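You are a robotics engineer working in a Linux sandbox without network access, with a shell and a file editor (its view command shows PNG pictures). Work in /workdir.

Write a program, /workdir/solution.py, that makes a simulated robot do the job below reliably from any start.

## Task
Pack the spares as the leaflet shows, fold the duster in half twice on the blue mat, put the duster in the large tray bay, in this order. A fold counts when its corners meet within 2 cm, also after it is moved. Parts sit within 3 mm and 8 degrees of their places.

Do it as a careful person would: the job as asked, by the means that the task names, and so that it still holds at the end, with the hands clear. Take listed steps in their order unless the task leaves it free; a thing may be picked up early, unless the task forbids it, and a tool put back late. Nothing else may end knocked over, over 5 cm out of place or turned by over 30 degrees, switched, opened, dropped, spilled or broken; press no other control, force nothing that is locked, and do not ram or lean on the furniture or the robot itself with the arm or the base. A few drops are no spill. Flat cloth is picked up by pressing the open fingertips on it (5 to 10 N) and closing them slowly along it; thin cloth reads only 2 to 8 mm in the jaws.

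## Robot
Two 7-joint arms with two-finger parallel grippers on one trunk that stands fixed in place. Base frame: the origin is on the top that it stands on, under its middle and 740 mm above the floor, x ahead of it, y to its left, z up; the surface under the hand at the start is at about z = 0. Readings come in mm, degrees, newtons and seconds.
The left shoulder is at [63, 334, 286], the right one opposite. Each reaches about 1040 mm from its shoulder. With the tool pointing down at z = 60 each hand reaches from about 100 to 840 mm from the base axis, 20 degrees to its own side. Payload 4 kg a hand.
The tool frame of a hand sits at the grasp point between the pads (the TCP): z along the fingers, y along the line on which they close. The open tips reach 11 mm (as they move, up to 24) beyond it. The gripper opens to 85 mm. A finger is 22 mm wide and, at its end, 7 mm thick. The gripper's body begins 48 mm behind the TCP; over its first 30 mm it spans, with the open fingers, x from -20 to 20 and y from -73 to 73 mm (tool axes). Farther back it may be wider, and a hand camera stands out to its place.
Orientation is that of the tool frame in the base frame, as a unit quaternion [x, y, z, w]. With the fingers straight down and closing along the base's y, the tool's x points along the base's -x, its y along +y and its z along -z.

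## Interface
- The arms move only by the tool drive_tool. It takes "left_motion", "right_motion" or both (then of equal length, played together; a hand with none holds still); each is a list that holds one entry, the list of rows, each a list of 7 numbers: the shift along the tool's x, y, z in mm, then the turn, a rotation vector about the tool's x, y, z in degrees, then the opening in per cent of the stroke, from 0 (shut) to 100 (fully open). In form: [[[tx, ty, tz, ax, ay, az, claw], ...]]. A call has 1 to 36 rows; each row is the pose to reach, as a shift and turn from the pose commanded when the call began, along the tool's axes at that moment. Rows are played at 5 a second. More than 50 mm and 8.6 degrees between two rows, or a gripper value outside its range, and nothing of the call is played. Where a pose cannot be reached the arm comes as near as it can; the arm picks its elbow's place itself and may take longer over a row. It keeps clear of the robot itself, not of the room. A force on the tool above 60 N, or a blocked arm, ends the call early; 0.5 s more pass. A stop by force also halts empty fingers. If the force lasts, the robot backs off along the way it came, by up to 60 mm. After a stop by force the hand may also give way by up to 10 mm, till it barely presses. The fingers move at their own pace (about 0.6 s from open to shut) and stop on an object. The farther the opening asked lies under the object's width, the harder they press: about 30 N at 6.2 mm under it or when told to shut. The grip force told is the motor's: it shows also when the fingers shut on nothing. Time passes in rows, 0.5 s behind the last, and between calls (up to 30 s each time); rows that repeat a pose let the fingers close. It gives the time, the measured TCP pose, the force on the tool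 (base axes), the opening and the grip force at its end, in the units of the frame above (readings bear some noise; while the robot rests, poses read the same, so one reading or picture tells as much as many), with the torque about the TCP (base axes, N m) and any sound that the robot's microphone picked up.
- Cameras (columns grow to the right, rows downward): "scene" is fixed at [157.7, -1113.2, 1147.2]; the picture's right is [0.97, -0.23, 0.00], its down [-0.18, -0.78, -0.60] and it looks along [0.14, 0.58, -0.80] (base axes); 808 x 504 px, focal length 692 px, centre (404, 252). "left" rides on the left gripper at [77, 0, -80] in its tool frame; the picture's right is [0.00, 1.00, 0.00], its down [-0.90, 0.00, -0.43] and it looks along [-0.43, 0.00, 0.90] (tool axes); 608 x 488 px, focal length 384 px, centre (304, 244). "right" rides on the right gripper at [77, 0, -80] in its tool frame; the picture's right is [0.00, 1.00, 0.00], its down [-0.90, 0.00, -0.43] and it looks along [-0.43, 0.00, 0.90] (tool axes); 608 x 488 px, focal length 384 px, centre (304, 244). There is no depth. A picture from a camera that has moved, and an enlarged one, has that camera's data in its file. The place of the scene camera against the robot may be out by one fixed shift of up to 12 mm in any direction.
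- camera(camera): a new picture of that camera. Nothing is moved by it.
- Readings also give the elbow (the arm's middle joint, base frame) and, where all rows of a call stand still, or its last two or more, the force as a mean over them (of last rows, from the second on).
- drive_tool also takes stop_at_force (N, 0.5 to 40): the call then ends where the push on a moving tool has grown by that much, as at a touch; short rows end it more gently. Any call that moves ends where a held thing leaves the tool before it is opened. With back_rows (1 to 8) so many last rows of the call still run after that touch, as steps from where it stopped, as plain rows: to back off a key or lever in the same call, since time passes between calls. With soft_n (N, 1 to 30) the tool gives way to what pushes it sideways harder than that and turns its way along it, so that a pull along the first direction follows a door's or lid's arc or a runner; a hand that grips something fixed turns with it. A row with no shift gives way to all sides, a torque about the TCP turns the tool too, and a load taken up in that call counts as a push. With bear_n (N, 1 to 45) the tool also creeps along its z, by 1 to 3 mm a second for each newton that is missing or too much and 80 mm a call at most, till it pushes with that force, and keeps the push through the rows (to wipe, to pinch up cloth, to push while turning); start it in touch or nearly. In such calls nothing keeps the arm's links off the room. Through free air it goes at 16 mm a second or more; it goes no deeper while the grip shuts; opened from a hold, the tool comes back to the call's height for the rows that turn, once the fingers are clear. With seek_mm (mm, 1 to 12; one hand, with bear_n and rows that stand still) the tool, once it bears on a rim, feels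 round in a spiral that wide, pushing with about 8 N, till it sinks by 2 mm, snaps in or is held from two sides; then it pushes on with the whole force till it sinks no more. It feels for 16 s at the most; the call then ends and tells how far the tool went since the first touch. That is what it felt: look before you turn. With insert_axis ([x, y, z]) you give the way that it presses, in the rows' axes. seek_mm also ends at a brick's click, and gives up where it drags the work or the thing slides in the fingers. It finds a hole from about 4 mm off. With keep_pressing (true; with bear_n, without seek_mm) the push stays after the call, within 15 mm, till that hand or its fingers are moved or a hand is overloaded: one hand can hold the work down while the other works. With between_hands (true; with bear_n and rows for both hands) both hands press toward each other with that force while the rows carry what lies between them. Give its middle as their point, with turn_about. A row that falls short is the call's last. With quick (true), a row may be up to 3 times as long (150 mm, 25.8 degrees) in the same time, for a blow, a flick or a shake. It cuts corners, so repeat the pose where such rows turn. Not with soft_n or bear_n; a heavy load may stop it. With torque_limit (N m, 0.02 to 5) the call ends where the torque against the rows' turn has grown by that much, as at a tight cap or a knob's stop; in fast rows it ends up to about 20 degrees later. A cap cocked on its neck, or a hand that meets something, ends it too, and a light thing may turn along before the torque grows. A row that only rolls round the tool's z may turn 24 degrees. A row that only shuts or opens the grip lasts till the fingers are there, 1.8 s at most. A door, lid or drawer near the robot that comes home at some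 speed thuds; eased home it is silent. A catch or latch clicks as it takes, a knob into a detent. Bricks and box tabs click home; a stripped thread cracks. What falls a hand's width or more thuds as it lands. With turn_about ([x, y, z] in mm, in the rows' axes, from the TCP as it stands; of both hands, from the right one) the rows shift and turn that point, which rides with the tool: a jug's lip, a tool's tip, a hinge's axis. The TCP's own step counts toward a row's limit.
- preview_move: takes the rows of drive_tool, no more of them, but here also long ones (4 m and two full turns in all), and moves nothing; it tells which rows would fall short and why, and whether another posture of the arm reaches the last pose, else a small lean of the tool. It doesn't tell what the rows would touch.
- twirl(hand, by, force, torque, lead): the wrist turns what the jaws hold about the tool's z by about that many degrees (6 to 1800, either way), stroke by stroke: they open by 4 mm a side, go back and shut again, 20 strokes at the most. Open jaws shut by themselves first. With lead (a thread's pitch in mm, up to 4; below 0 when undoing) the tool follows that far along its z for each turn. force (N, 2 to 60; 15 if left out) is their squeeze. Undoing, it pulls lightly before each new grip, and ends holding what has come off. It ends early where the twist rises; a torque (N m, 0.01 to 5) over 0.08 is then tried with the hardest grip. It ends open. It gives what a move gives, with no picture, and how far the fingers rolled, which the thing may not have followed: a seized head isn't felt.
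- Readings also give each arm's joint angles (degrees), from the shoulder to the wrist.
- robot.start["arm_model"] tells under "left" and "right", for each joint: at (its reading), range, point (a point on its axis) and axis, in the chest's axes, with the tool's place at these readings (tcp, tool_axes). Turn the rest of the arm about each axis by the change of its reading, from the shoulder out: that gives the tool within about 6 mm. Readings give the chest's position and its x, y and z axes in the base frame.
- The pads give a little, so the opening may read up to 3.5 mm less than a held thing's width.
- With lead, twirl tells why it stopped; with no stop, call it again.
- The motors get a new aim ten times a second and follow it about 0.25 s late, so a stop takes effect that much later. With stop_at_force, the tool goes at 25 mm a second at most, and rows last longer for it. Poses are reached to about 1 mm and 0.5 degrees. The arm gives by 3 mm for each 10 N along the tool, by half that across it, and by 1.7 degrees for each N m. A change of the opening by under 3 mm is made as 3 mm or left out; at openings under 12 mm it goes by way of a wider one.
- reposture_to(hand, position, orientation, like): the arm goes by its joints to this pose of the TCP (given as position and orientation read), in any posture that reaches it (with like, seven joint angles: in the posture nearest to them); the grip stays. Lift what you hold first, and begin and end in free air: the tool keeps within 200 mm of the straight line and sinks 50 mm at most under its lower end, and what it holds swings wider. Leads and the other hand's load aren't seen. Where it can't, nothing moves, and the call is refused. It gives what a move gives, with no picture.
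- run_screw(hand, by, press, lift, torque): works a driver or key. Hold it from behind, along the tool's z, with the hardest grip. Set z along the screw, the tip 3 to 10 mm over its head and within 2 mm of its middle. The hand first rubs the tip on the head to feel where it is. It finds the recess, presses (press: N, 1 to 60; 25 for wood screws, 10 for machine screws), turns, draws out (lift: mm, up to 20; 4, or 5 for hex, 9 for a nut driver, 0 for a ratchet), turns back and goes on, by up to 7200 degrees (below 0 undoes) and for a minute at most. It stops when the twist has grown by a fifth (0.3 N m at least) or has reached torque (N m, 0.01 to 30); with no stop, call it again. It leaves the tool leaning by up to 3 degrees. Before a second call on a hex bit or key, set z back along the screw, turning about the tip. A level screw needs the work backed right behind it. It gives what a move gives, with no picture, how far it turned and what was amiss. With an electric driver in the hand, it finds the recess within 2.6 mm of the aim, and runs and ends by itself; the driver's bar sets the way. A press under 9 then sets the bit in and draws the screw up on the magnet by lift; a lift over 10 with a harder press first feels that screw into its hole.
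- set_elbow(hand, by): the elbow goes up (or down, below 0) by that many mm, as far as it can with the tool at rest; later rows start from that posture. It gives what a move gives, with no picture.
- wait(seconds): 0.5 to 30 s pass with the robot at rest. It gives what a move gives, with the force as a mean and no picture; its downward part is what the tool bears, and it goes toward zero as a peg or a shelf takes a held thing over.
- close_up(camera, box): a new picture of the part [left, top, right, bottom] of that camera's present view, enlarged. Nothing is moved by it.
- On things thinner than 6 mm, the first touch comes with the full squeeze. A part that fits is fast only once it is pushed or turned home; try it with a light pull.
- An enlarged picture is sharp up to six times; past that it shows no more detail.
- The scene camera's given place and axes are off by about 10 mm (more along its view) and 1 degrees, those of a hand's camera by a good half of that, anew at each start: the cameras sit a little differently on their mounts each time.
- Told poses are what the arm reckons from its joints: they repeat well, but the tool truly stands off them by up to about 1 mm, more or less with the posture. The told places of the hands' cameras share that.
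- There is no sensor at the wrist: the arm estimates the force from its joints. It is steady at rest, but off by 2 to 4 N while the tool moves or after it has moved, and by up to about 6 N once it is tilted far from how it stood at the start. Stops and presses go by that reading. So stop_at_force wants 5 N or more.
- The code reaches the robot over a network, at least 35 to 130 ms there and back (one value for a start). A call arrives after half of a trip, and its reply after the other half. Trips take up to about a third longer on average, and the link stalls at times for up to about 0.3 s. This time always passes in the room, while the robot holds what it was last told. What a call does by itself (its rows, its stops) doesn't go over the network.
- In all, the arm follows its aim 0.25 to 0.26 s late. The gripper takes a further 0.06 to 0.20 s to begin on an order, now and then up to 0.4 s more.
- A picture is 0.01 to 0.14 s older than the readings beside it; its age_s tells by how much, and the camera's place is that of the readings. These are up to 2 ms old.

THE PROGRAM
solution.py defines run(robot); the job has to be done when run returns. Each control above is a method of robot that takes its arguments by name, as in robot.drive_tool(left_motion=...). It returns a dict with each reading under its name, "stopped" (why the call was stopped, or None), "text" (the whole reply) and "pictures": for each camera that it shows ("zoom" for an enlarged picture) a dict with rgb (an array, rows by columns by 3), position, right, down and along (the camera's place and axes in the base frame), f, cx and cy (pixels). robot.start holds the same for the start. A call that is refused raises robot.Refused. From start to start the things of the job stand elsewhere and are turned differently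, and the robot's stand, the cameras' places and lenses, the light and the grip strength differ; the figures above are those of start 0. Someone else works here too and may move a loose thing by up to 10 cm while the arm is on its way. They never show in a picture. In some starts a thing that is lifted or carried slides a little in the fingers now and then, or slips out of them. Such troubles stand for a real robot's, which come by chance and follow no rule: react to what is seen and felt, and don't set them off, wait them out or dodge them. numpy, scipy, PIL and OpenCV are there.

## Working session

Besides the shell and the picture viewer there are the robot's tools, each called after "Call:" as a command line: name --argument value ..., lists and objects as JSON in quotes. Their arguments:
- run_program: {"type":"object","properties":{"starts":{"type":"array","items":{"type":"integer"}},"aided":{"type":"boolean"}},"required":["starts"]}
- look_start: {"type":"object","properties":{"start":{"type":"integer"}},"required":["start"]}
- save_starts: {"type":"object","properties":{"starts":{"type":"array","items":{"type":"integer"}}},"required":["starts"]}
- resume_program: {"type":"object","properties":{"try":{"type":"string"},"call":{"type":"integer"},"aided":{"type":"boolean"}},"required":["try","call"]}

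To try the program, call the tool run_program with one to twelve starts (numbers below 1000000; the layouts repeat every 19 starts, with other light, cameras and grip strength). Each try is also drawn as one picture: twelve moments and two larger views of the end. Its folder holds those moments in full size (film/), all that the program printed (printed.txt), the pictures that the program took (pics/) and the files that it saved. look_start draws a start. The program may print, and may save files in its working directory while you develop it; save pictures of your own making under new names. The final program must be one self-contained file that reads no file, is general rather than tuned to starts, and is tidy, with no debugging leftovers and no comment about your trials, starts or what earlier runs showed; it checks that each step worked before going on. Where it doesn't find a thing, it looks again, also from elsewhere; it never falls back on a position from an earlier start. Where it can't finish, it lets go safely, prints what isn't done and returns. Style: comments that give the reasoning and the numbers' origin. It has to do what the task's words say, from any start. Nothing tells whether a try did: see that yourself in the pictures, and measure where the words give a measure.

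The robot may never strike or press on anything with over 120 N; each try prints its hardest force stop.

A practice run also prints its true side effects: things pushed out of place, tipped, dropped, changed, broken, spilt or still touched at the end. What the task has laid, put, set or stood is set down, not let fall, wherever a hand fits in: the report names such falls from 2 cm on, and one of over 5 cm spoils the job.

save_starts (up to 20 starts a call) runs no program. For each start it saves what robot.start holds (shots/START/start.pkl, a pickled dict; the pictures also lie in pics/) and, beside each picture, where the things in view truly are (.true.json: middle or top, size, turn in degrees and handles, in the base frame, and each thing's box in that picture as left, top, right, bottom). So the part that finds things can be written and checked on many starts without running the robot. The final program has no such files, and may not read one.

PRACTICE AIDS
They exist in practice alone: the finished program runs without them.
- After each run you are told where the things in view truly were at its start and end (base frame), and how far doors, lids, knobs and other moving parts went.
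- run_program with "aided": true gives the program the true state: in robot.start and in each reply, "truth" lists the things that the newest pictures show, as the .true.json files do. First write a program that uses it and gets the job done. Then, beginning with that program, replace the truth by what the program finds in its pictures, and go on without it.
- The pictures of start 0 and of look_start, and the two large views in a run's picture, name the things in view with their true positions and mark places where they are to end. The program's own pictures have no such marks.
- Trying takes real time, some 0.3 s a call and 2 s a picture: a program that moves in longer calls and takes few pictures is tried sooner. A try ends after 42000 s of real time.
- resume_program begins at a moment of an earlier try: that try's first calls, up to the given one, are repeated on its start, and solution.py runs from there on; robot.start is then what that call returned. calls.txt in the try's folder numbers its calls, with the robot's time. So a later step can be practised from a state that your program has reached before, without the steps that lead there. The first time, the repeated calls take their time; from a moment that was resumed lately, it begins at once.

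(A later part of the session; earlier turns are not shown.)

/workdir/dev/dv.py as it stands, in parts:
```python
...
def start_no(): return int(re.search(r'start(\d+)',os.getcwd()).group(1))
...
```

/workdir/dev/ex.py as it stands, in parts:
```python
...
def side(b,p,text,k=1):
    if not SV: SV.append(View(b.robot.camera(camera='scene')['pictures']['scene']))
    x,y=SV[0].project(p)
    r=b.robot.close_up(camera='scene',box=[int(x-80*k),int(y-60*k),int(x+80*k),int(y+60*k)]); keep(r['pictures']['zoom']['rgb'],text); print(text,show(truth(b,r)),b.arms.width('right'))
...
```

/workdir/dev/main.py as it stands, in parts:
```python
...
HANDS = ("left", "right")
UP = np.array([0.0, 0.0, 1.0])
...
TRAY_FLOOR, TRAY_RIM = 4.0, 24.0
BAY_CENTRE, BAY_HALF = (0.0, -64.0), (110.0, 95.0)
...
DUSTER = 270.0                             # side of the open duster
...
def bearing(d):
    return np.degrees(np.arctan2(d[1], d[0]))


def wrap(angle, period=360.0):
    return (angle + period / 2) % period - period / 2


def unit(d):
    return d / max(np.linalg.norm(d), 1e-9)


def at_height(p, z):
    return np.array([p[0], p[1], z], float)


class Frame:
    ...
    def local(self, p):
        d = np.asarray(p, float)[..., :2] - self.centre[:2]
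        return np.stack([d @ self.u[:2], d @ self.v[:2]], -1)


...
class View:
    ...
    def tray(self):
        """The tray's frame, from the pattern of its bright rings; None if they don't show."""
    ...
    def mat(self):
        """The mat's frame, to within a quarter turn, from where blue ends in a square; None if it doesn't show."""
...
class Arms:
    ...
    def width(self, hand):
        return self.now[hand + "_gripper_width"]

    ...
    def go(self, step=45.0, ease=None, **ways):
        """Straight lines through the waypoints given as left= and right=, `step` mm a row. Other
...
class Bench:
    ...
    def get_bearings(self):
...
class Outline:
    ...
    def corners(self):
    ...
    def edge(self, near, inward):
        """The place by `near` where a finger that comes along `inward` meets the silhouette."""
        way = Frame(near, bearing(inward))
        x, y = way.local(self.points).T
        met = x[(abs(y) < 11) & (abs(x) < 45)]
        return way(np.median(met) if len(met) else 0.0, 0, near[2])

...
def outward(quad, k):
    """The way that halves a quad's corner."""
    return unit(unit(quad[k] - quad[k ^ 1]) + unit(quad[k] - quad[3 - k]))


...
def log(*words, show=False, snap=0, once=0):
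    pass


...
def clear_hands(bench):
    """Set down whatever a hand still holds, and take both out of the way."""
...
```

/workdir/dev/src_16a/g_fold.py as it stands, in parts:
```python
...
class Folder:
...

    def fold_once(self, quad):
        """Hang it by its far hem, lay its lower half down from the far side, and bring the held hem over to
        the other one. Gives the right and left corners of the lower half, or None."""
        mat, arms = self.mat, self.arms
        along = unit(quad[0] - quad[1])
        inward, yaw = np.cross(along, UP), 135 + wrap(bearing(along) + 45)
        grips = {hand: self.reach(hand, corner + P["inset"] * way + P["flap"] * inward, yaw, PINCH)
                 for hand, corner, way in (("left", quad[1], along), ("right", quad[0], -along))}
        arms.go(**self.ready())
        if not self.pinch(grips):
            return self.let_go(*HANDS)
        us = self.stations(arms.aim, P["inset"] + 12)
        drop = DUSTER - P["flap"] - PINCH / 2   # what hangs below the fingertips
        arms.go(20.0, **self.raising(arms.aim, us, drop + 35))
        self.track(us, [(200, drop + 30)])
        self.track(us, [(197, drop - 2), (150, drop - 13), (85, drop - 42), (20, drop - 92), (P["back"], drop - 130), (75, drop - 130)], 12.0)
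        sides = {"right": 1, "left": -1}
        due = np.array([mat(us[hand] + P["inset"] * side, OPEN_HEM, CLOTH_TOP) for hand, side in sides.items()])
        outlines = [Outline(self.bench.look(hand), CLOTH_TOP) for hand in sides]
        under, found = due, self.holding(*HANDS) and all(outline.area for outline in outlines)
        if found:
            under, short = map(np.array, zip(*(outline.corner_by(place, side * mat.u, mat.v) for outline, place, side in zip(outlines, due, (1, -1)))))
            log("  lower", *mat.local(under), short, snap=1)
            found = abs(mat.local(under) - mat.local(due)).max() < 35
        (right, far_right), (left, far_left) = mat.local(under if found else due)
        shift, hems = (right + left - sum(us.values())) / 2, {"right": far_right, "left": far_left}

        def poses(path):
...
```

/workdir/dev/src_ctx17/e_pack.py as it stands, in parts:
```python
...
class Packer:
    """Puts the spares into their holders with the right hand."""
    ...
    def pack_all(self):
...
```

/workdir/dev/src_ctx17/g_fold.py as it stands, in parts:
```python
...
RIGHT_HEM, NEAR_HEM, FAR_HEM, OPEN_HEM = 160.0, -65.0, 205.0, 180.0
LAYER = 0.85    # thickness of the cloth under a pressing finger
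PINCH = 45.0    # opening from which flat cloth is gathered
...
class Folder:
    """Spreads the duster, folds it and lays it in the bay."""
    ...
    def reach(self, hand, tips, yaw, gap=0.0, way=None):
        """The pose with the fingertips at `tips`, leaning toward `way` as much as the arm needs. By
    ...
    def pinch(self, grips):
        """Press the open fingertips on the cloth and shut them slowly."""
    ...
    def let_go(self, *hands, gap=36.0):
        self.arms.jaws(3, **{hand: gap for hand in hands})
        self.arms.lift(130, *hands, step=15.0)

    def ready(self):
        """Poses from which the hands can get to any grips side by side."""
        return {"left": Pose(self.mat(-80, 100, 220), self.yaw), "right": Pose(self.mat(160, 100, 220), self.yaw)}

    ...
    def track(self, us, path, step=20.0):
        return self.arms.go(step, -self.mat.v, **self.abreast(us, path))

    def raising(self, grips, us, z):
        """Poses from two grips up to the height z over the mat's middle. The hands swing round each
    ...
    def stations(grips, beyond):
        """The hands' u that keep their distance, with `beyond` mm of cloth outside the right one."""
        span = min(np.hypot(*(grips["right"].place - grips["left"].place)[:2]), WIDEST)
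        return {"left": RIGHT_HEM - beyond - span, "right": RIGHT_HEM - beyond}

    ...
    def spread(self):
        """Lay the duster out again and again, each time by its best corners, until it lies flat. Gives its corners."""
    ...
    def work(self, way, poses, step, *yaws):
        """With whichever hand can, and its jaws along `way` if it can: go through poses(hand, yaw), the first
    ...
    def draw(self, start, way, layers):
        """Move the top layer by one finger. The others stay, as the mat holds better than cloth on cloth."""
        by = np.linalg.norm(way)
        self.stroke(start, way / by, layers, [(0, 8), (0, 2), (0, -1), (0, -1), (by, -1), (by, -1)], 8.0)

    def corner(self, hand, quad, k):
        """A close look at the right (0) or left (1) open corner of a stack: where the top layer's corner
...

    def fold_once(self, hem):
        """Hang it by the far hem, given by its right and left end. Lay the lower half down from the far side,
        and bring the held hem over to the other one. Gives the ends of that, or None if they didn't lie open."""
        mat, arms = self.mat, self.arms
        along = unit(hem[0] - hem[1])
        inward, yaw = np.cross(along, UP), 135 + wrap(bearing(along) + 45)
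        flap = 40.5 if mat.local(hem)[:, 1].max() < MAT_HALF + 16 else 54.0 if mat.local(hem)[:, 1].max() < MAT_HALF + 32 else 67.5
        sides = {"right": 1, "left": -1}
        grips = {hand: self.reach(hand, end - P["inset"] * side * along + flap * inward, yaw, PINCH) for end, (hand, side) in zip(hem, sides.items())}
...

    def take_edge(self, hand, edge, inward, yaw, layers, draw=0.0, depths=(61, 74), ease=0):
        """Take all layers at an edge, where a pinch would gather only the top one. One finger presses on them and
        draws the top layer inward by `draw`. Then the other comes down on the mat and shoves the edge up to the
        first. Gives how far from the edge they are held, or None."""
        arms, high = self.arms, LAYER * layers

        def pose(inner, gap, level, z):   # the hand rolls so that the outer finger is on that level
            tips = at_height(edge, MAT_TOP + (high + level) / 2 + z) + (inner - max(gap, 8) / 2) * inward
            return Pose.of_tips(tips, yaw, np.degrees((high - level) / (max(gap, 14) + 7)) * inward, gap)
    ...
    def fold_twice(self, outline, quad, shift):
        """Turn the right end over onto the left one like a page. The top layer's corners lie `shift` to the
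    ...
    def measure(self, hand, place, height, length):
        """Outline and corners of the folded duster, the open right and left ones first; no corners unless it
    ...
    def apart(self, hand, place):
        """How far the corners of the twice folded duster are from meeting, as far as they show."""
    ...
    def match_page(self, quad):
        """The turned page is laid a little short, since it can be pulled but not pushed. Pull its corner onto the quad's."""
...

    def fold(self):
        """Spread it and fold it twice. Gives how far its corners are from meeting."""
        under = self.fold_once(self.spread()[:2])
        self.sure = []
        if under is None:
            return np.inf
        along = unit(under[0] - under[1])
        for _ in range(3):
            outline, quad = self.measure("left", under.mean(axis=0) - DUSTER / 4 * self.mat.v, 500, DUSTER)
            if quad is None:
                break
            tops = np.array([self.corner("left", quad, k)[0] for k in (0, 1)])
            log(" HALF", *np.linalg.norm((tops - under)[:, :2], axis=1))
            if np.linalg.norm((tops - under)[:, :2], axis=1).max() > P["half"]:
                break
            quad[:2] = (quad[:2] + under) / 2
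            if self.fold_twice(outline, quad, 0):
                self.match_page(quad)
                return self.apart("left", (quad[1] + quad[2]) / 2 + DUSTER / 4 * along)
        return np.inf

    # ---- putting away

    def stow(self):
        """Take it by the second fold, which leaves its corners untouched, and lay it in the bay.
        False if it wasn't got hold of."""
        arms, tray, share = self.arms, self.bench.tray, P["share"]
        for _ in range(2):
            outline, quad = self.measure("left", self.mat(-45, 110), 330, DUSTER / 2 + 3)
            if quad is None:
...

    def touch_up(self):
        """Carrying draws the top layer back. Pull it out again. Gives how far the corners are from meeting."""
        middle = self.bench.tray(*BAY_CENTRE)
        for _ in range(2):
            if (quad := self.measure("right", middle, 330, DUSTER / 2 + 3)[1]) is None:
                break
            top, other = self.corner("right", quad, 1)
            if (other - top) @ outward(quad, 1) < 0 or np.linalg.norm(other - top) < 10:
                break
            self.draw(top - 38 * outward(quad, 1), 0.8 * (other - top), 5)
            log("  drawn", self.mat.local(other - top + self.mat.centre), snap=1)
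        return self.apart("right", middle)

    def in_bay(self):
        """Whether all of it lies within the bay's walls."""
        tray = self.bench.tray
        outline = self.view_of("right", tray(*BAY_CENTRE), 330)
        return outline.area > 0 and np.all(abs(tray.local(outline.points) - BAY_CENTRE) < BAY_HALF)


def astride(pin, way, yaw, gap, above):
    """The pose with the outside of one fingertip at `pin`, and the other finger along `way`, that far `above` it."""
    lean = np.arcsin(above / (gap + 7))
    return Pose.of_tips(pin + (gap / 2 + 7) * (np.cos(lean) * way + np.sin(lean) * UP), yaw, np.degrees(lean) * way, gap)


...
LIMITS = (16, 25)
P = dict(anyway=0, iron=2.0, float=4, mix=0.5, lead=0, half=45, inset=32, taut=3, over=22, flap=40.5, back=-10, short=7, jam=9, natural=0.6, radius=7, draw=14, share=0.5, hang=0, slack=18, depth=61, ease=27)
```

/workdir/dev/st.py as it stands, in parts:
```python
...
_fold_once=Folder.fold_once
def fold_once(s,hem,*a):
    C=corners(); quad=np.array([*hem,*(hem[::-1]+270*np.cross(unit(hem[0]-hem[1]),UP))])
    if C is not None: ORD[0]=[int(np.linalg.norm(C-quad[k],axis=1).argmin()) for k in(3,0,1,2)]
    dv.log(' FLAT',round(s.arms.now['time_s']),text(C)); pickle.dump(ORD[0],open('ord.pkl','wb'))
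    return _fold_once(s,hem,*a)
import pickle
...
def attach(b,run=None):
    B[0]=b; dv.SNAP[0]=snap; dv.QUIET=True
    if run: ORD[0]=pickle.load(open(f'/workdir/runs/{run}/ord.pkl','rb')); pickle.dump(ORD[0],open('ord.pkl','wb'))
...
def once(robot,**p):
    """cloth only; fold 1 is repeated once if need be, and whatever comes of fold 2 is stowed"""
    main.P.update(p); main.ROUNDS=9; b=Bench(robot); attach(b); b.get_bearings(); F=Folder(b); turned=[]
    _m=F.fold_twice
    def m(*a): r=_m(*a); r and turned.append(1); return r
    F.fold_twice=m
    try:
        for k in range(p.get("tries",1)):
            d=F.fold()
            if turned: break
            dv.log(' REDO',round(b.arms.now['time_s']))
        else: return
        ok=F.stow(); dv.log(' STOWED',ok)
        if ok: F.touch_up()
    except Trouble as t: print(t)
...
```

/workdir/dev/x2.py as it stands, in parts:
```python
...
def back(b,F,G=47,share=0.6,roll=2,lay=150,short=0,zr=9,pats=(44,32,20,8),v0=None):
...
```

```bash
cd /workdir; cat dev/ed.py; cat > tmp/e.py <<'E'
import sys; sys.path.insert(0,'dev')
from ed import *
f='dev/src/g_fold.py'
s=open(f).read()
a=s.index('    def fold_once(self, hem):'); b=s.index('    def take_edge(')
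s=s[:a]+'''    def fold_once(self, quad):
        """Lift it by its midline, so that both halves hang equally long, and lay them toward the near side."""
        ends = []
        for far, near in (quad[[0, 3]], quad[[1, 2]]):
            # What a side lacks is creased up at the hem that was last held.
            way, lack = unit(far - near), max(DUSTER + 1 - np.linalg.norm(far - near), 0)
            ends.append((far + near) / 2 + way * lack / 2 * (0 if self.drawn is None else round(self.drawn @ way)))
        along = unit(ends[0] - ends[1])
        yaw = 135 + wrap(bearing(along) + 45)
        self.arms.go(**self.ready())
        if self.pinch({"left": self.reach("left", ends[1] + 35 * along, yaw, PINCH), "right": self.reach("right", ends[0] - 35 * along, yaw, PINCH)}):
            us = self.stations(self.arms.aim, P["beyond"])
            self.arms.go(15.0, **self.raising(self.arms.aim, us, 166))
            self.track(us, [(FAR_HEM, 166)])
            # The hems are swept along the mat before they bear weight, so that none of them is left curled ahead.
            self.track(us, [(FAR_HEM - 5, 128), (160, 114), (115, 85), (70, 40), (35, 12)], 12.0)
            log("  held", self.arms.width("left"), self.arms.width("right"))
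        self.let_go(*HANDS, gap=34.0)

'''+s[b:]
a=s.index('    def fold(self):'); b=s.index('    # ---- putting away')
s=s[:a]+'''    def fold(self):
        """Spread it and fold it twice. Gives how far its corners are from meeting."""
        self.fold_once(self.spread())
        self.sure = []
        for _ in range(3):
            outline, quad = self.measure("left", self.mat(30, 95), 500, DUSTER)
            if quad is None:
                break
            tops, others = map(np.array, zip(*(self.corner("left", quad, k) for k in (0, 1))))
            along, misses = unit(quad[0] - quad[1]), np.linalg.norm((tops - quad[:2])[:, :2], axis=1)
            log(" HALF", *misses, *np.linalg.norm(tops - others, axis=1), (tops - others).sum(axis=0) @ along)
            if misses.max() > P["half"]:
                break
            if self.fold_twice(outline, quad, (tops - others).sum(axis=0) @ along):   # the bottom layer shows at one end only
                self.match_page(quad)
                return self.apart("left", (quad[1] + quad[2]) / 2 + DUSTER / 4 * along)
        return np.inf

'''+s[b:]
a=s.index('    def touch_up(self):'); b=s.index('    def in_bay(')
s=s[:a]+'''    def touch_up(self):
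        """Carrying draws the top layer back. Pull it out again. Gives how far the corners are from meeting."""
        middle = self.bench.tray(*BAY_CENTRE)
        for _ in range(2):
            outline, quad = self.measure("right", middle, 330, DUSTER / 2 + 3)
            if quad is None:
                break
            top, other = self.corner("right", quad, 1)
            way, miss = unit(top - other), np.linalg.norm(top - other)
            if way @ outward(quad, 1) > 0 or miss < 11:
                break
            if P["pin"]:
                # The bay's floor is slippery, so one finger has to hold the lower layers while the other draws.
                pin = outline.edge(top - 40 * outward(quad, 1) - (34 + miss) * way, way) - 2 * way
                wide = 26 + miss
                path = [(wide, 25), (wide, 4), (wide, -2), *((gap, -2) for gap in np.linspace(wide, 30, int((wide - 30) / 3.5) + 1)), (30, -2), (30, 25)]
                self.work(way, lambda hand, yaw: [astride(at_height(pin, TRAY_FLOOR + 3 * LAYER + z), way, yaw, gap, 2 * LAYER) for gap, z in path], 8.0)
            else:
                self.draw(top - 38 * outward(quad, 1), 0.8 * (other - top), 5)
            log("  drawn", P["pin"], self.mat.local(other - top + self.mat.centre), snap=1)
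        return self.apart("right", middle)

'''+s[b:]
s=s.replace('P = dict(anyway=0, iron=2.0, float=4, mix=0.5, lead=0, half=45, inset=32, taut=3, over=22, flap=40.5, back=-10, short=7, jam=9,','P = dict(pin=1, beyond=28, mix=0.5, lead=0, half=45, jam=9,')
open(f,'w').write(s)
f='dev/st.py'
s=open(f).read()
s=s.replace('''def fold_once(s,hem,*a):
    C=corners(); quad=np.array([*hem,*(hem[::-1]+270*np.cross(unit(hem[0]-hem[1]),UP))])''','''def fold_once(s,quad,*a):
    C=corners()''').replace('return _fold_once(s,hem,*a)','return _fold_once(s,quad,*a)')
s=s.replace('''attach(b); b.get_bearings(); F=Folder(b); turned=[]
''','''attach(b); b.get_bearings(); F=Folder(b); turned=[]
    if p.get('pack'):
        try: Packer(b).pack_all(); print('packed',round(b.arms.now['time_s']))
        except Trouble as t: print('PACK FAILED',t); main.clear_hands(b)
''')
open(f,'w').write(s)
E
python3 tmp/e.py; bash dev/build.sh; python3 -m pyflakes dev/main.py 2>/dev/null; sed -n 1,200p dev/src/e_pack.py
```

```text
def sub(f,a,b):
    p='/workdir/dev/src/'+f; s=open(p).read(); assert s.count(a)==1,(f,a,s.count(a)); open(p,'w').write(s.replace(a,b))
def between(f,a,b,new):
    p='/workdir/dev/src/'+f; s=open(p).read(); i=s.index(a); j=s.index(b,i); open(p,'w').write(s[:i]+new+s[j:])


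# --------------------------------------------------------------------------- the spares

CARRY = 64.0   # height of a carried part's lowest point: the tallest thing on its way stands 50 high
# Places in the empty bay, clear of its label, where a fallen part is laid and then stood up.
LAY_AT, STAND_AT = (0.0, -115.0), (0.0, -15.0)


class Packer:
    """Puts the spares into their holders with the right hand."""

    def __init__(self, bench):
        self.bench, self.arms = bench, bench.arms
        self.loose = {}      # part -> (foot, turn of its label), while it is known to stand there
        self.last = {}       # part -> where it was last seen or held
        self.packed = []
        self.misses = 0      # grips that have failed in a row

    def pack_all(self):
        self.survey()
        for _ in range(3):
            for spare in (s for s in SPARES if s not in self.packed):
                # A part that fell upside down among the holders needs five rounds.
                if not any(self.pack(spare) for _ in range(12)):
                    raise Trouble(f"the {spare.name} could not be packed")
                self.packed.append(spare)
            if not (wrong := self.misplaced()):
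                return
            self.packed = [s for s in SPARES if s not in wrong]
        raise Trouble(f"the {wrong[0].name} does not stay in its holder")

    def pack(self, spare):
        self.sight(spare)
        if spare not in self.loose:
            foot, turn, quality = self.at_seat(spare)
            if self.in_seat(spare, foot, turn, quality):
                return True
            if self.in_seat(spare, foot, None, quality):   # only turned: take it out and put it in again
                self.loose[spare] = foot, turn
            elif not self.recover(spare):
                return False
        load = self.pick(spare)
        self.misses = self.misses + 1 if load is None else 0
        return load is not None and self.seat(spare, *load) and self.sits(spare)

    # ---- finding

    def lookouts(self):
        tray = self.bench.tray
        for u, v, yaw in ((190, 20, 180), (0, 0, 180), (200, -110, 180), (190, 120, 90), (330, 0, 180), (-60, 90, 180)):
            yield Pose.looking(tray(u, v), 400, tray.yaw + yaw, 8, gap=STROKE)

    def survey(self):
        """Look over the table round the tray, place by place, until all parts have been seen standing."""
        for pose in self.lookouts():
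            view = self.bench.look("right", pose)
            for spare in (s for s in SPARES if s not in self.loose):
                spots = [at_height(view.hit(px.mean(axis=0), np.mean(spare.band)), 0) for px in view.spots(spare.colour)]
                fits = [view.part(spare, c, 8) for c in spots if np.any(abs(self.bench.tray.local(c)) > TRAY_HALF)]
                # The leaflet's drawings have the parts' colours too, but no wood round them.
                fits = [f for f in fits if f[2] > 0.55 and
                        view.plan(view.colour("wood"), Frame(f[0], 0), 0, spare.radius + 22, 2).mean() > 0.25]
                if fits:
                    self.loose[spare] = max(fits, key=lambda f: f[2])[:2]
            if len(self.loose) == len(SPARES):
                break
        log("survey", {s.name[:6]: c[0][:2].round().tolist() for s, c in self.loose.items()})

    def refit(self, view, spare):
        """Refit the tray's frame on the empty holders in view, so that it is exact at this part's."""
        bench, z = self.bench, (TRAY_FLOOR + RING_TOP) / 2
        found = {s: view.hit(px, RING_TOP if s.boxy else z)
                 for _, s, px in bench.rings(view, 12, [s for s in SPARES if s not in self.packed])}
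        anchors = sorted(found, key=lambda s: np.hypot(*np.subtract(s.seat, spare.seat)))
        for anchor in anchors:
            arms = [(found[s] - found[anchor], bench.tray(*s.seat) - bench.tray(*anchor.seat)) for s in anchors if s is not anchor]
            turns = [wrap(bearing(a) - bearing(b)) for a, b in arms if abs(np.hypot(*a[:2]) - np.hypot(*b[:2])) < 1.5]
            if turns or len(found) == 1:
                # One pair of holders gives the turn to a degree only, so the old turn counts as well.
                yaw = bench.tray.yaw + np.median(turns + [0.0])
                log("  refit", anchor.name, (found[anchor] - bench.tray(*anchor.seat))[:2], np.array(turns))
                bench.tray = Frame(found[anchor] - Frame((0, 0), yaw)(*anchor.seat), yaw)
                return True
        return False

    def unmoved(self, view, spare):
        """Whether one of the packed parts next to this part's holder shows where it should."""
        nearest = sorted(self.packed, key=lambda s: np.hypot(*np.subtract(s.seat, spare.seat)))
        return any(self.sits(s, view) for s in nearest[:3])

    def sight(self, spare):
        """Measure the part's holder from right above it: the arm is then as it will be when it brings the part."""
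        for _ in range(2):
            tray = self.bench.tray
            self.arms.lift(HOVER, "right")
            view = self.bench.look("right", Pose(tray(*spare.seat, HOVER), tray.yaw + 180))
            if self.refit(view, spare) or self.unmoved(view, spare):
                return
            log("  TRAY?", spare.name, show=True)
            self.bench.find_tray()

    def at_seat(self, spare, view=None):
        """Foot, turn and quality of the part by its holder; by default as seen from right above."""
        tray = self.bench.tray
        view = view or self.bench.look("right", Pose(tray(*spare.seat, HOVER), tray.yaw + 180))
        return view.part(spare, tray(*spare.seat, TRAY_FLOOR), 8, seated=True)

    def in_seat(self, spare, foot, turn, quality):
        tray = self.bench.tray
        log("  in seat", spare.name, (foot - tray(*spare.seat))[:2], turn, round(quality, 2))
        # One that stands on the rim shows 6 mm off from here. A label may be 8 degrees off; the fuse pack
        # shows its turn badly in its white holder, but that leaves it no room to turn as much.
        return quality > 0.45 and np.linalg.norm(tray.local(foot) - spare.seat) < 3.2 and (
            turn is None or abs(wrap(turn - tray.yaw, 180)) < (20 if spare.boxy else 6.5))

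    def sits(self, spare, view=None):
        return self.in_seat(spare, *self.at_seat(spare, view))

    def misplaced(self):
        """The parts that don't sit in their holders. With no holder empty, most of the parts tell where the tray is."""
        bench = self.bench
        for _ in range(2):
            bench.arms.lift(HOVER, "right")
            fits = {s: self.at_seat(s) for s in SPARES}
            feet = {s: foot for s, (foot, _, quality) in fits.items() if quality > 0.45}
            if len(feet) > len(SPARES) / 2:
                yaw = bench.tray.yaw + np.median([wrap(bearing(feet[a] - feet[b]) - bearing(bench.tray(*a.seat) - bench.tray(*b.seat)))
                                                  for a in feet for b in feet if a.seat[0] > b.seat[0]])
                bench.tray = Frame(np.median([foot - Frame((0, 0), yaw)(*s.seat) for s, foot in feet.items()], axis=0), yaw)
                break
            bench.find_tray()
        wrong = [s for s in SPARES if not self.in_seat(s, *fits[s])]
        log(" MISPLACED", [s.name for s in wrong])
        return wrong

    def known(self, view, spare):
        """Mask of what may be mistaken for this part: its holder, the packed parts, the bay's label."""
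        tray, mask = self.bench.tray, np.zeros(view.light.shape, np.uint8)
        shapes = [(BAY_CENTRE, (94, 28), (TRAY_FLOOR,))]
        shapes += [(s.seat, np.array(s.size) + 11, (TRAY_FLOOR, RING_TOP)) for s in self.packed + [spare]]
        shapes += [(s.seat, np.array(s.size) + 3, (TRAY_FLOOR, TRAY_FLOOR + s.height)) for s in self.packed]
        if spare.colour == "black":   # the fingers, and the shade in the small rings
            mask[285:] = 1
            shapes += [(s.seat, s.size, (RING_TOP,)) for s in SPARES if s.radius < 12]
        for place, size, band in shapes:
            cv2.fillConvexPoly(mask, view.outline(tray(*place), size, band, tray.yaw).astype(np.int32), 1)
        return mask > 0

    def track_down(self, spare):
        """Foot and rotation of a part that may have fallen, rolled or been moved."""
        bench, tray = self.bench, self.bench.tray
        yaw, tried = tray.yaw + 180, []

        def known(view):
            return self.known(view, spare)

        def floor(p):
            return TRAY_FLOOR * np.all(abs(tray.local(p)) < TRAY_HALF)

        def over(p, aside, slant, distance, gap):
            # The leaflet leans back from v = 200 on; below v = 215 the hand stays well clear of it.
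            u, v = tray.local(p) + (-25, aside)
            return Pose.looking(tray(u, min(v, 215), 20), distance, yaw, slant, gap)

        first = [over(self.last[spare], 0, 15, 330, STROKE)] if spare in self.last else []
        for pose in first + list(self.lookouts()):
            view, guesses = bench.look("right", pose), []
            for colour in {c for c, _, _ in spare.bands if c == spare.colour or np.mean(spare.colours == c) > 0.45}:
                for px in view.spots(colour):
                    seeds = np.concatenate([view.hit(px, z) for z in (10, 20, 30, 40)])
                    u, v = tray.local(seeds.mean(axis=0))
                    if u > -160 and v < 260:   # not the duster, nor the leaflet's drawings
                        foot, turn, quality = fit_pose(spare, [view], known, colour, seeds, floor(seeds.mean(axis=0)), 5, 400)
                        place = foot + turn.apply(spare.skin.mean(axis=0))
                        if quality > 0.25:
                            guesses.append((quality - np.hypot(*(place - self.last.get(spare, place))[:2]) / 500, place, colour, seeds))
            for _, place, colour, seeds in sorted(guesses, key=lambda g: -g[0])[:3]:
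                if all(np.linalg.norm((place - p)[:2]) > 15 for p in tried):
                    tried.append(place)
                    # From three sides, each about 25 degrees off plumb, for its height and tilt.
                    views = [bench.look("right", over(place, aside, slant, 250, 0)) for aside, slant in ((100, 10), (0, 30), (-100, 10))]
                    foot, turn, quality = fit_pose(spare, views, known, colour, seeds, floor(place))
                    log("  FOUND", spare.name, tray.local(foot), foot[2], "axis", (10 * turn.apply(UP) @ np.array([tray.u, tray.v, UP]).T).round(), quality, show=True)
                    # It has to rest on something, and not be a patch of the leaflet's white paper.
                    body = foot + turn.apply(spare.skin)
                    paper = views[1].plan(views[1].colour("plain"), Frame(body.mean(axis=0), 0), body[:, 2].mean(), 50, 2)
                    paper = paper[np.hypot(*np.mgrid[-25:26, -25:26]) > 17].mean()
                    log("   paper", paper, body[:, 2].min())
                    if quality > 0.33 and body[:, 2].min() < TRAY_RIM + 3 and (floor(place) or paper < 0.2):
                        return foot, turn
        raise Trouble(f"the {spare.name} was not found")

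    # ---- picking up

    def room(self, spare, place, yaw, gap, z):
        """How far the open fingers, with their tips at the height z, stay from what else stands there."""
        tray = self.bench.tray
        x, y = np.meshgrid(np.linspace(-11, 11, 7), np.outer((-1, 1), (0, 0.5, 1)))
```

```bash
cd /workdir; sed -n 200,410p dev/src/e_pack.py; cat dev/cl.py | head -40
```

```text
        def fingers(top):   # 22 wide; 7 thick at the tip and a millimetre more for each 4 above it
            return tray.local(Frame(place, yaw)(x.ravel(), (np.sign(y + 1e-9 * np.repeat((-1, 1), 3)[:, None]) * gap / 2
                                                           + y * (7 + (top - z) / 4)).ravel()))

        things = [(s.seat, s.radius + s.play + RING_WALL, RING_TOP) for s in SPARES]
        things += [(s.seat, s.radius, TRAY_FLOOR + s.height) for s in self.packed]
        things += [(tray.local(foot), s.radius, s.height) for s, (foot, _) in self.loose.items() if s is not spare]
        room = [np.linalg.norm(fingers(top) - c, axis=1).min() - r for c, r, top in things if top > z - 1]
        if z < TRAY_RIM + 1:
            p = fingers(TRAY_RIM)
            edge = np.max(abs(p) - TRAY_HALF, axis=1)
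            room += [abs(edge + 1.5).min() - 1.5, np.maximum(abs(p[:, 1] - DIVIDER) - 1.5, edge).min()]
        return min(room + [8.0])

    @staticmethod
    def across(spare, turn, yaw):
        """Width of the standing part between jaws at this yaw."""
        return spare.size[0] if spare.boxy and abs(wrap(turn - yaw, 180)) > 45 else spare.size[1]

    def grip_yaw(self, spare, foot, turn):
        """The yaw that leaves the open fingers most room. The camera stays on the side off the leaflet,
        and a label lies along the fingers' width if it can, as there is most room so at the holder."""
        tray = self.bench.tray
        yaws = tray.yaw + np.arange(30, 211, 10)
        if spare.boxy:
            yaws = [tray.yaw + 120 + wrap(turn + k - tray.yaw - 120, 180) for k in (0, 90)]
        return max(yaws, key=lambda yaw: self.room(spare, foot, yaw, self.across(spare, turn, yaw) + 12, foot[2] + spare.tips)
                   - (abs(yaw - tray.yaw - 180) / 60 if turn is None else abs(wrap(turn - yaw, 180)) / 20))

    def holds(self, width):
        return self.arms.now["right_grip_force"] > 6 and width - 6 < self.arms.width("right") < width + 4

    def pick(self, spare):
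        """Grip a standing part. Gives its width, its label's turn in the jaws and the TCP's height over its foot."""
        arms = self.arms
        foot, turn = self.loose.pop(spare)
        yaw = self.grip_yaw(spare, foot, turn)
        self.last[spare] = foot
        # Look from right above it, and again from half way down: it may have been moved meanwhile.
        for z, slack in ((HOVER, 8), (foot[2] + max(spare.height + 50, 100), 5)):
            view = self.bench.look("right", Pose(at_height(foot, z), yaw, gap=62))
            seen, turn, quality = view.part(spare, foot, 10, np.linalg.norm(self.bench.tray.local(foot) - spare.seat) < 4)
            log(" ", spare.name, "seen", seen - foot, turn, round(quality, 2), "yaw", round(yaw))
            if quality < 0.5 or np.linalg.norm(seen - foot) > slack:
                log("  MOVED", spare.name, z, quality, seen - foot, show=True)
                return None
            foot = seen
            if spare.boxy:
                yaw += wrap(turn - yaw, 90)
        width = self.across(spare, turn, yaw)
        grip = Pose(foot + (spare.tips + tip_length(width)) * UP, yaw, gap=width + 12)
        arms.settle("right", grip.but(place=foot + (spare.height + 30) * UP))
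        if arms.go(5.0, right=grip, stop_at_force=7):
            arms.jaws(2, right=width - 4)   # some 18 N: a firm hold, but not the hardest
            log("  gripped", arms.width("right"), arms.now["right_grip_force"], arms.measured("right").place - grip.place)
            if self.holds(width):
                return width, None if turn is None else turn - yaw, grip.place[2] - foot[2]
            arms.jaws(right=width + 12)
        log("  MISSED", spare.name, arms.now["stopped"], show=True)
        return None

    # ---- putting in

    def carry(self, spare, width, *poses):
        """False if the part slips out on the way."""
        if not self.arms.go(25.0, right=list(poses)) and self.holds(width):
            log("  CARRY STOPPED", self.arms.now["stopped"], show=True)
            self.arms.lift(max(pose.place[2] for pose in poses), "right")
            self.arms.go(15.0, right=list(poses[-2:]))
        self.last[spare] = self.arms.aim["right"].place
        if not self.holds(width):
            log("  LOST", spare.name, self.bench.tray.local(self.last[spare]), show=True)
        return self.holds(width)

    def seat(self, spare, width, twist, stem):
        arms, bench = self.arms, self.bench
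        picked, (u, v), high = arms.aim["right"], spare.seat, stem + CARRY
        # By way of the empty bay, where a part that slips does no harm and is easily picked up again.
        if not self.carry(spare, width, picked.but(place=at_height(picked.place, max(high, picked.place[2] + 25))),
                          Pose(bench.tray(u - 15, 0, high), bench.tray.yaw + 180)):
            return False
        view = bench.look("right")
        rings = bench.rings(view, 8, [s for s in SPARES if s not in self.packed])
        if not any(np.linalg.norm(view.project(bench.tray(*s.seat, 12)) - px) < 6 for _, s, px in rings) and not self.unmoved(view, spare):
            log("  TRAY MOVED?", spare.name, show=True)
            self.sight(spare)
        tray = bench.tray
        # Jaws across the rows leave most room; a label has to lie along them, as in the leaflet.
        yaw = tray.yaw + (180 if twist is None else 135 + wrap(45 - twist, 180))
        above = Pose(tray(u, v, stem + RING_TOP + 8), yaw)
        if not self.carry(spare, width, arms.aim["right"].but(yaw=yaw), above.but(place=tray(u, v, high)), above):
            return False
        arms.settle("right", above)
        log("  above", arms.measured("right").place - above.place, arms.measured("right").yaw - yaw)

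        def on_rim():   # the rim is 16 mm over the floor; the part may have slid down a little in the jaws
            return arms.measured("right").place[2] - stem - TRAY_FLOOR > 10

        arms.touch("right", RING_TOP - TRAY_FLOOR + 11, 6)
        short = arms.measured("right").place[2] - stem - TRAY_FLOOR
        log("  down", spare.name, short, arms.force("right"), show=abs(short) > 2.5)
        if on_rim() and self.holds(width):
            arms.play({"right": [arms.aim["right"]] * 2}, bear_n=8, seek_mm=6)
            log("  seek", arms.measured("right").place[2] - stem - TRAY_FLOOR, show=True)
            if on_rim() and self.holds(width):   # it must have shifted in the jaws: grip it anew
                aside = Pose(tray(*STAND_AT, high), yaw)
                if self.carry(spare, width, above.but(place=tray(u, v, high)), aside):
                    self.set_down(spare, width, aside.but(place=tray(*STAND_AT, stem + TRAY_FLOOR)))
                return False
        arms.jaws(2, right=width + 7)
        arms.lift(HOVER, "right")
        return True

    def set_down(self, spare, width, pose):
        """Lower the part until it is felt to rest, near `pose`; let go and draw back along the fingers."""
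        arms = self.arms
        if self.carry(spare, width, pose.shifted(15 * UP)):
            arms.touch("right", arms.aim["right"].place[2] - pose.place[2] + 14, 6)
            log("  set down", arms.measured("right").place[2] - pose.place[2], show=True)
            arms.jaws(3, right=width + 14)
            there = arms.aim["right"]
            back = there.shifted(there.turn.apply(-45 * UP) + 10 * UP)
            arms.go(20.0, right=[back, back.but(place=at_height(back.place, 130))])
            arms.go(right=Pose(at_height(pose.place, HOVER), pose.yaw))

    # ---- a part that isn't standing where it stood

    def recover(self, spare):
        """Find the part anew. True if it stands upright; if not, it is brought one step nearer to that."""
        tray = self.bench.tray
        foot, turn = self.track_down(spare)
        axis = turn.apply(UP)
        body = foot + turn.apply(spare.skin)
        if spare.two_headed:
            # The spool may stand on either end. Of the fuse pack only the label tells the top; while that
            # is out of sight any side will do for it, as long as all quarter turns go the same way.
            up = tray.v if abs(axis[2]) < 0.9 else -UP if spare.boxy else UP
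            if axis @ up < 0:
                foot, turn, axis = foot + spare.height * axis, turn * Rotation.from_euler("x", 180, degrees=True), -axis
        top = at_height(body.mean(axis=0), body[:, 2].max())
        upright = self.bench.look("right", Pose(at_height(top, HOVER), tray.yaw + 180)).printed(top) if spare.boxy else axis[2] > 0.9
        self.last[spare] = middle = body.mean(axis=0)
        if upright:
            floors = (TRAY_FLOOR, RING_TOP) if np.all(abs(tray.local(middle)) < TRAY_HALF) else (0.0,)
            near = at_height(middle, min(floors, key=lambda z: abs(z - body[:, 2].min())))
            near, label, quality = self.bench.look("right", Pose(at_height(near, HOVER), tray.yaw + 180)).part(spare, near, 8)
            if quality > 0.5 and self.misses < 2:
                self.loose[spare] = near, label
                return True
        # The way that its top end points, or will point after a quarter turn.
        way = bearing(axis) if abs(axis[2]) < 0.9 else bearing(turn.apply([1, 0, 0])) if spare.boxy else tray.yaw + 90
        u, v = tray.local(middle) - LAY_AT
        ready = abs(u) < 65 and -25 < v < 120 and abs(wrap(way - tray.yaw - 90, 360 if abs(axis[2]) < 0.9 else 90)) < 35
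        if ready and abs(axis[2]) > 0.9:
            way = tray.yaw + 90 + wrap(way - tray.yaw - 90, 90)
        self.turn_over(spare, foot, turn, way, ready and not upright and axis[2] < 0.5)
        return False

    def turn_over(self, spare, foot, turn, way, tip):
        """Take the part across its axis and lay it in the bay with `way` toward the holders; or, if it
        lies so already, `tip` it up by a quarter turn: the fingers lean 20 degrees one way to take it
        and 70 the other way to stand it, which keeps both the camera and the wrist off the tray."""
        arms, tray = self.arms, self.bench.tray
        axis, body = turn.apply(UP), foot + turn.apply(spare.skin)
        if tip:   # it rests on the bay's floor, which is known better than the pictures give its height
            foot, body = (p + (TRAY_FLOOR - body[:, 2].min()) * UP for p in (foot, body))
        plans = []
        for along in (0,) if tip else (0, -5, 5, -10, 10):
            at = foot + (spare.tips + along) * axis
            for askew in (0,) if tip or spare.boxy else (0, -20, 20) if abs(axis[2]) < 0.9 else range(-90, 90, 30):
                yaw = 135 + wrap(way + askew + 180 - 135, 360 if tip else 180)
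                x, y = Frame(at, yaw).local(body).T
                y = y[abs(x) < 12]
                place = at + heading(yaw + 90) * (y.max() + y.min()) / 2
                for z in (max(at[2] - 4, body[:, 2].min() + 5.5), RING_TOP + 1.5, TRAY_RIM + 1.5):
                    # Room for the fingers comes first, then a hold below the part's widest place.
                    merit = min(self.room(spare, place, yaw, np.ptp(y) + 6, z), 3) - abs(z - at[2] + 4) / 3
                    plans.append((merit - abs(along) / 8 - abs(askew) / 40 - 9 * (z < at[2] - 5), at_height(place, z), yaw, askew))
        plans.sort(key=lambda plan: -plan[0])
        merit, tips, yaw, askew = plans[0 if tip else self.misses]   # another hold, if the best one keeps failing
        x, y = Frame(tips, yaw - askew).local(body).T
        width = np.ptp(y[abs(x) < 9])
        gap = width + 6 + abs(askew) / 3 + np.clip(2 * self.room(spare, tips, yaw, width + 8, tips[2]), 0, 8)
        grip = Pose.of_tips(tips, yaw, -20 * tip * heading(way), gap)
        log("  TIP" if tip else "  LAY", spare.name, merit, tray.local(tips), tips[2], yaw, width, gap, show=True)
        arms.go(right=grip.but(place=at_height(grip.place, HOVER)))
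        arms.settle("right", grip.but(place=at_height(grip.place, 85)))
        if not arms.go(5.0, right=grip, stop_at_force=6):
            log("  blocked", arms.measured("right").place[2] - grip.place[2], show=True)
            arms.go(right=arms.aim["right"].shifted(1.5 * UP))
        arms.jaws(3, right=width - 5)
        log("  width", arms.width("right"), arms.now["right_grip_force"], show=True)
        if not self.holds(width):
            arms.jaws(right=gap)
            self.misses += 1
            return
        held, self.misses = arms.aim["right"], 0
        if tip:
            end = Pose.of_tips(tray(*STAND_AT), tray.yaw + 270, 70 * tray.v, width - 5)
        else:
            end = Pose(tray(*LAY_AT), yaw + wrap(tray.yaw + 90 - way - askew + yaw - 135) + 135 - yaw, gap=width - 5)
        swing = end.turn * held.turn.inv()
        end.place[2] = TRAY_FLOOR - swing.apply(body - held.place)[:, 2].min()
        high = held.place[2] + CARRY - body[:, 2].min()
        if self.carry(spare, width, held.but(place=at_height(held.place, high)), end.but(place=at_height(end.place, high))):
            self.set_down(spare, width, end)
"""dev: tiles of every duster outline with truth, choices"""
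import sys; sys.path.insert(0,'/workdir/dev')
import dv, pickle, numpy as np, cv2; from dv import main
from main import *
from PIL import Image
TILES=[]; DATA=[]; TRUTH=[None]; MAT=[None]
def px(p):
    u,v=MAT[0].local(p).T; return np.stack([(290-v)*.5,(250-u)*.5],-1).round().astype(int)
def tile(view):
    m=MAT[0]; u,v=np.meshgrid(250-np.arange(230)*2.,290-np.arange(210)*2.,indexing='ij')
    if m.local(view.place)[0]>260: u=u+220; v=v-120
    q=view.project(m(u,v,5)).astype(np.float32)
    return np.ascontiguousarray(np.clip(cv2.remap(view.rgb,q[...,0],q[...,1],cv2.INTER_LINEAR),0,255).astype(np.uint8))
def save():
    if TILES: Image.fromarray(np.hstack(TILES)).save('tiles.png')
    pickle.dump(DATA,open('looks.pkl','wb'))
_look=Bench.look
def look(s,hand,pose=None):
    if pose is not None: s.arms.go(**{hand:pose})
    r=s.robot.camera(camera=hand); TRUTH[0]=next((t for t in r.get('truth',[]) if t['name']=='duster'),None)
    return View(r['pictures'][hand],s.mount[hand],s.white[hand])
Bench.look=look
def spread_of(C): return max(np.linalg.norm(a-b) for a in C for b in C)
_view_of=Folder.view_of
_view_tail=Folder.view_tail
def view_of(s,hand=None,place=None,height=None):
    o=_view_of(s,hand,place,height) if hand else _view_tail(s); MAT[0]=s.mat; t=tile(o.view); T=TRUTH[0]; C=None
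    if T and 'own_corners' in T:
        C=np.array(T['own_corners']); main.log(' truth',' '.join(','.join(str(int(round(x))) for x in c) for c in np.c_[s.mat.local(C),C[:,2]]),f'|{spread_of(C):.0f}',T['lies_open'])
        for p in px(C+(s.mat.u*-220+s.mat.v*120)*(s.mat.local(o.view.place)[0]>260)): cv2.circle(t,tuple(map(int,p)),2,(0,255,0),-1)
    cv2.putText(t,f"{dv.start_no()}:{dv.CALLS[0]} {o.area/729:.0f}%",(2,11),0,.4,(255,255,255),1,cv2.LINE_AA)
    TILES.append(t); DATA.append((dv.CALLS[0],C,T and T.get('lies_open'),list(s.sure),list(s.used))); save()
    return o
Folder.view_of=view_of; Folder.view_tail=view_of
_pinch=Folder.pinch
def pinch(s,grips,*a,**k):
    if TILES:
        for h,g in grips.items():
            c=g.place+g.turn.apply(22*UP); d=heading(g.yaw+90)*g.gap/2
            cv2.line(TILES[-1],*[tuple(map(int,px(c+k*d))) for k in(1,-1)],(0,255,255) if h=='left' else (255,0,255),1)
```

```bash
cd /workdir; cat > solution.py <<'E'
import sys; sys.path.insert(0,'/workdir/dev')
import st, dv
def run(robot):
    n=dv.start_no()
    st.once(robot,pack=1,draw=(14,20)[n%2],lead=(0,10)[n//2%2],pin=int(n%3>0))
E
python3 -c "import solution"
```

```text
(no output)
```

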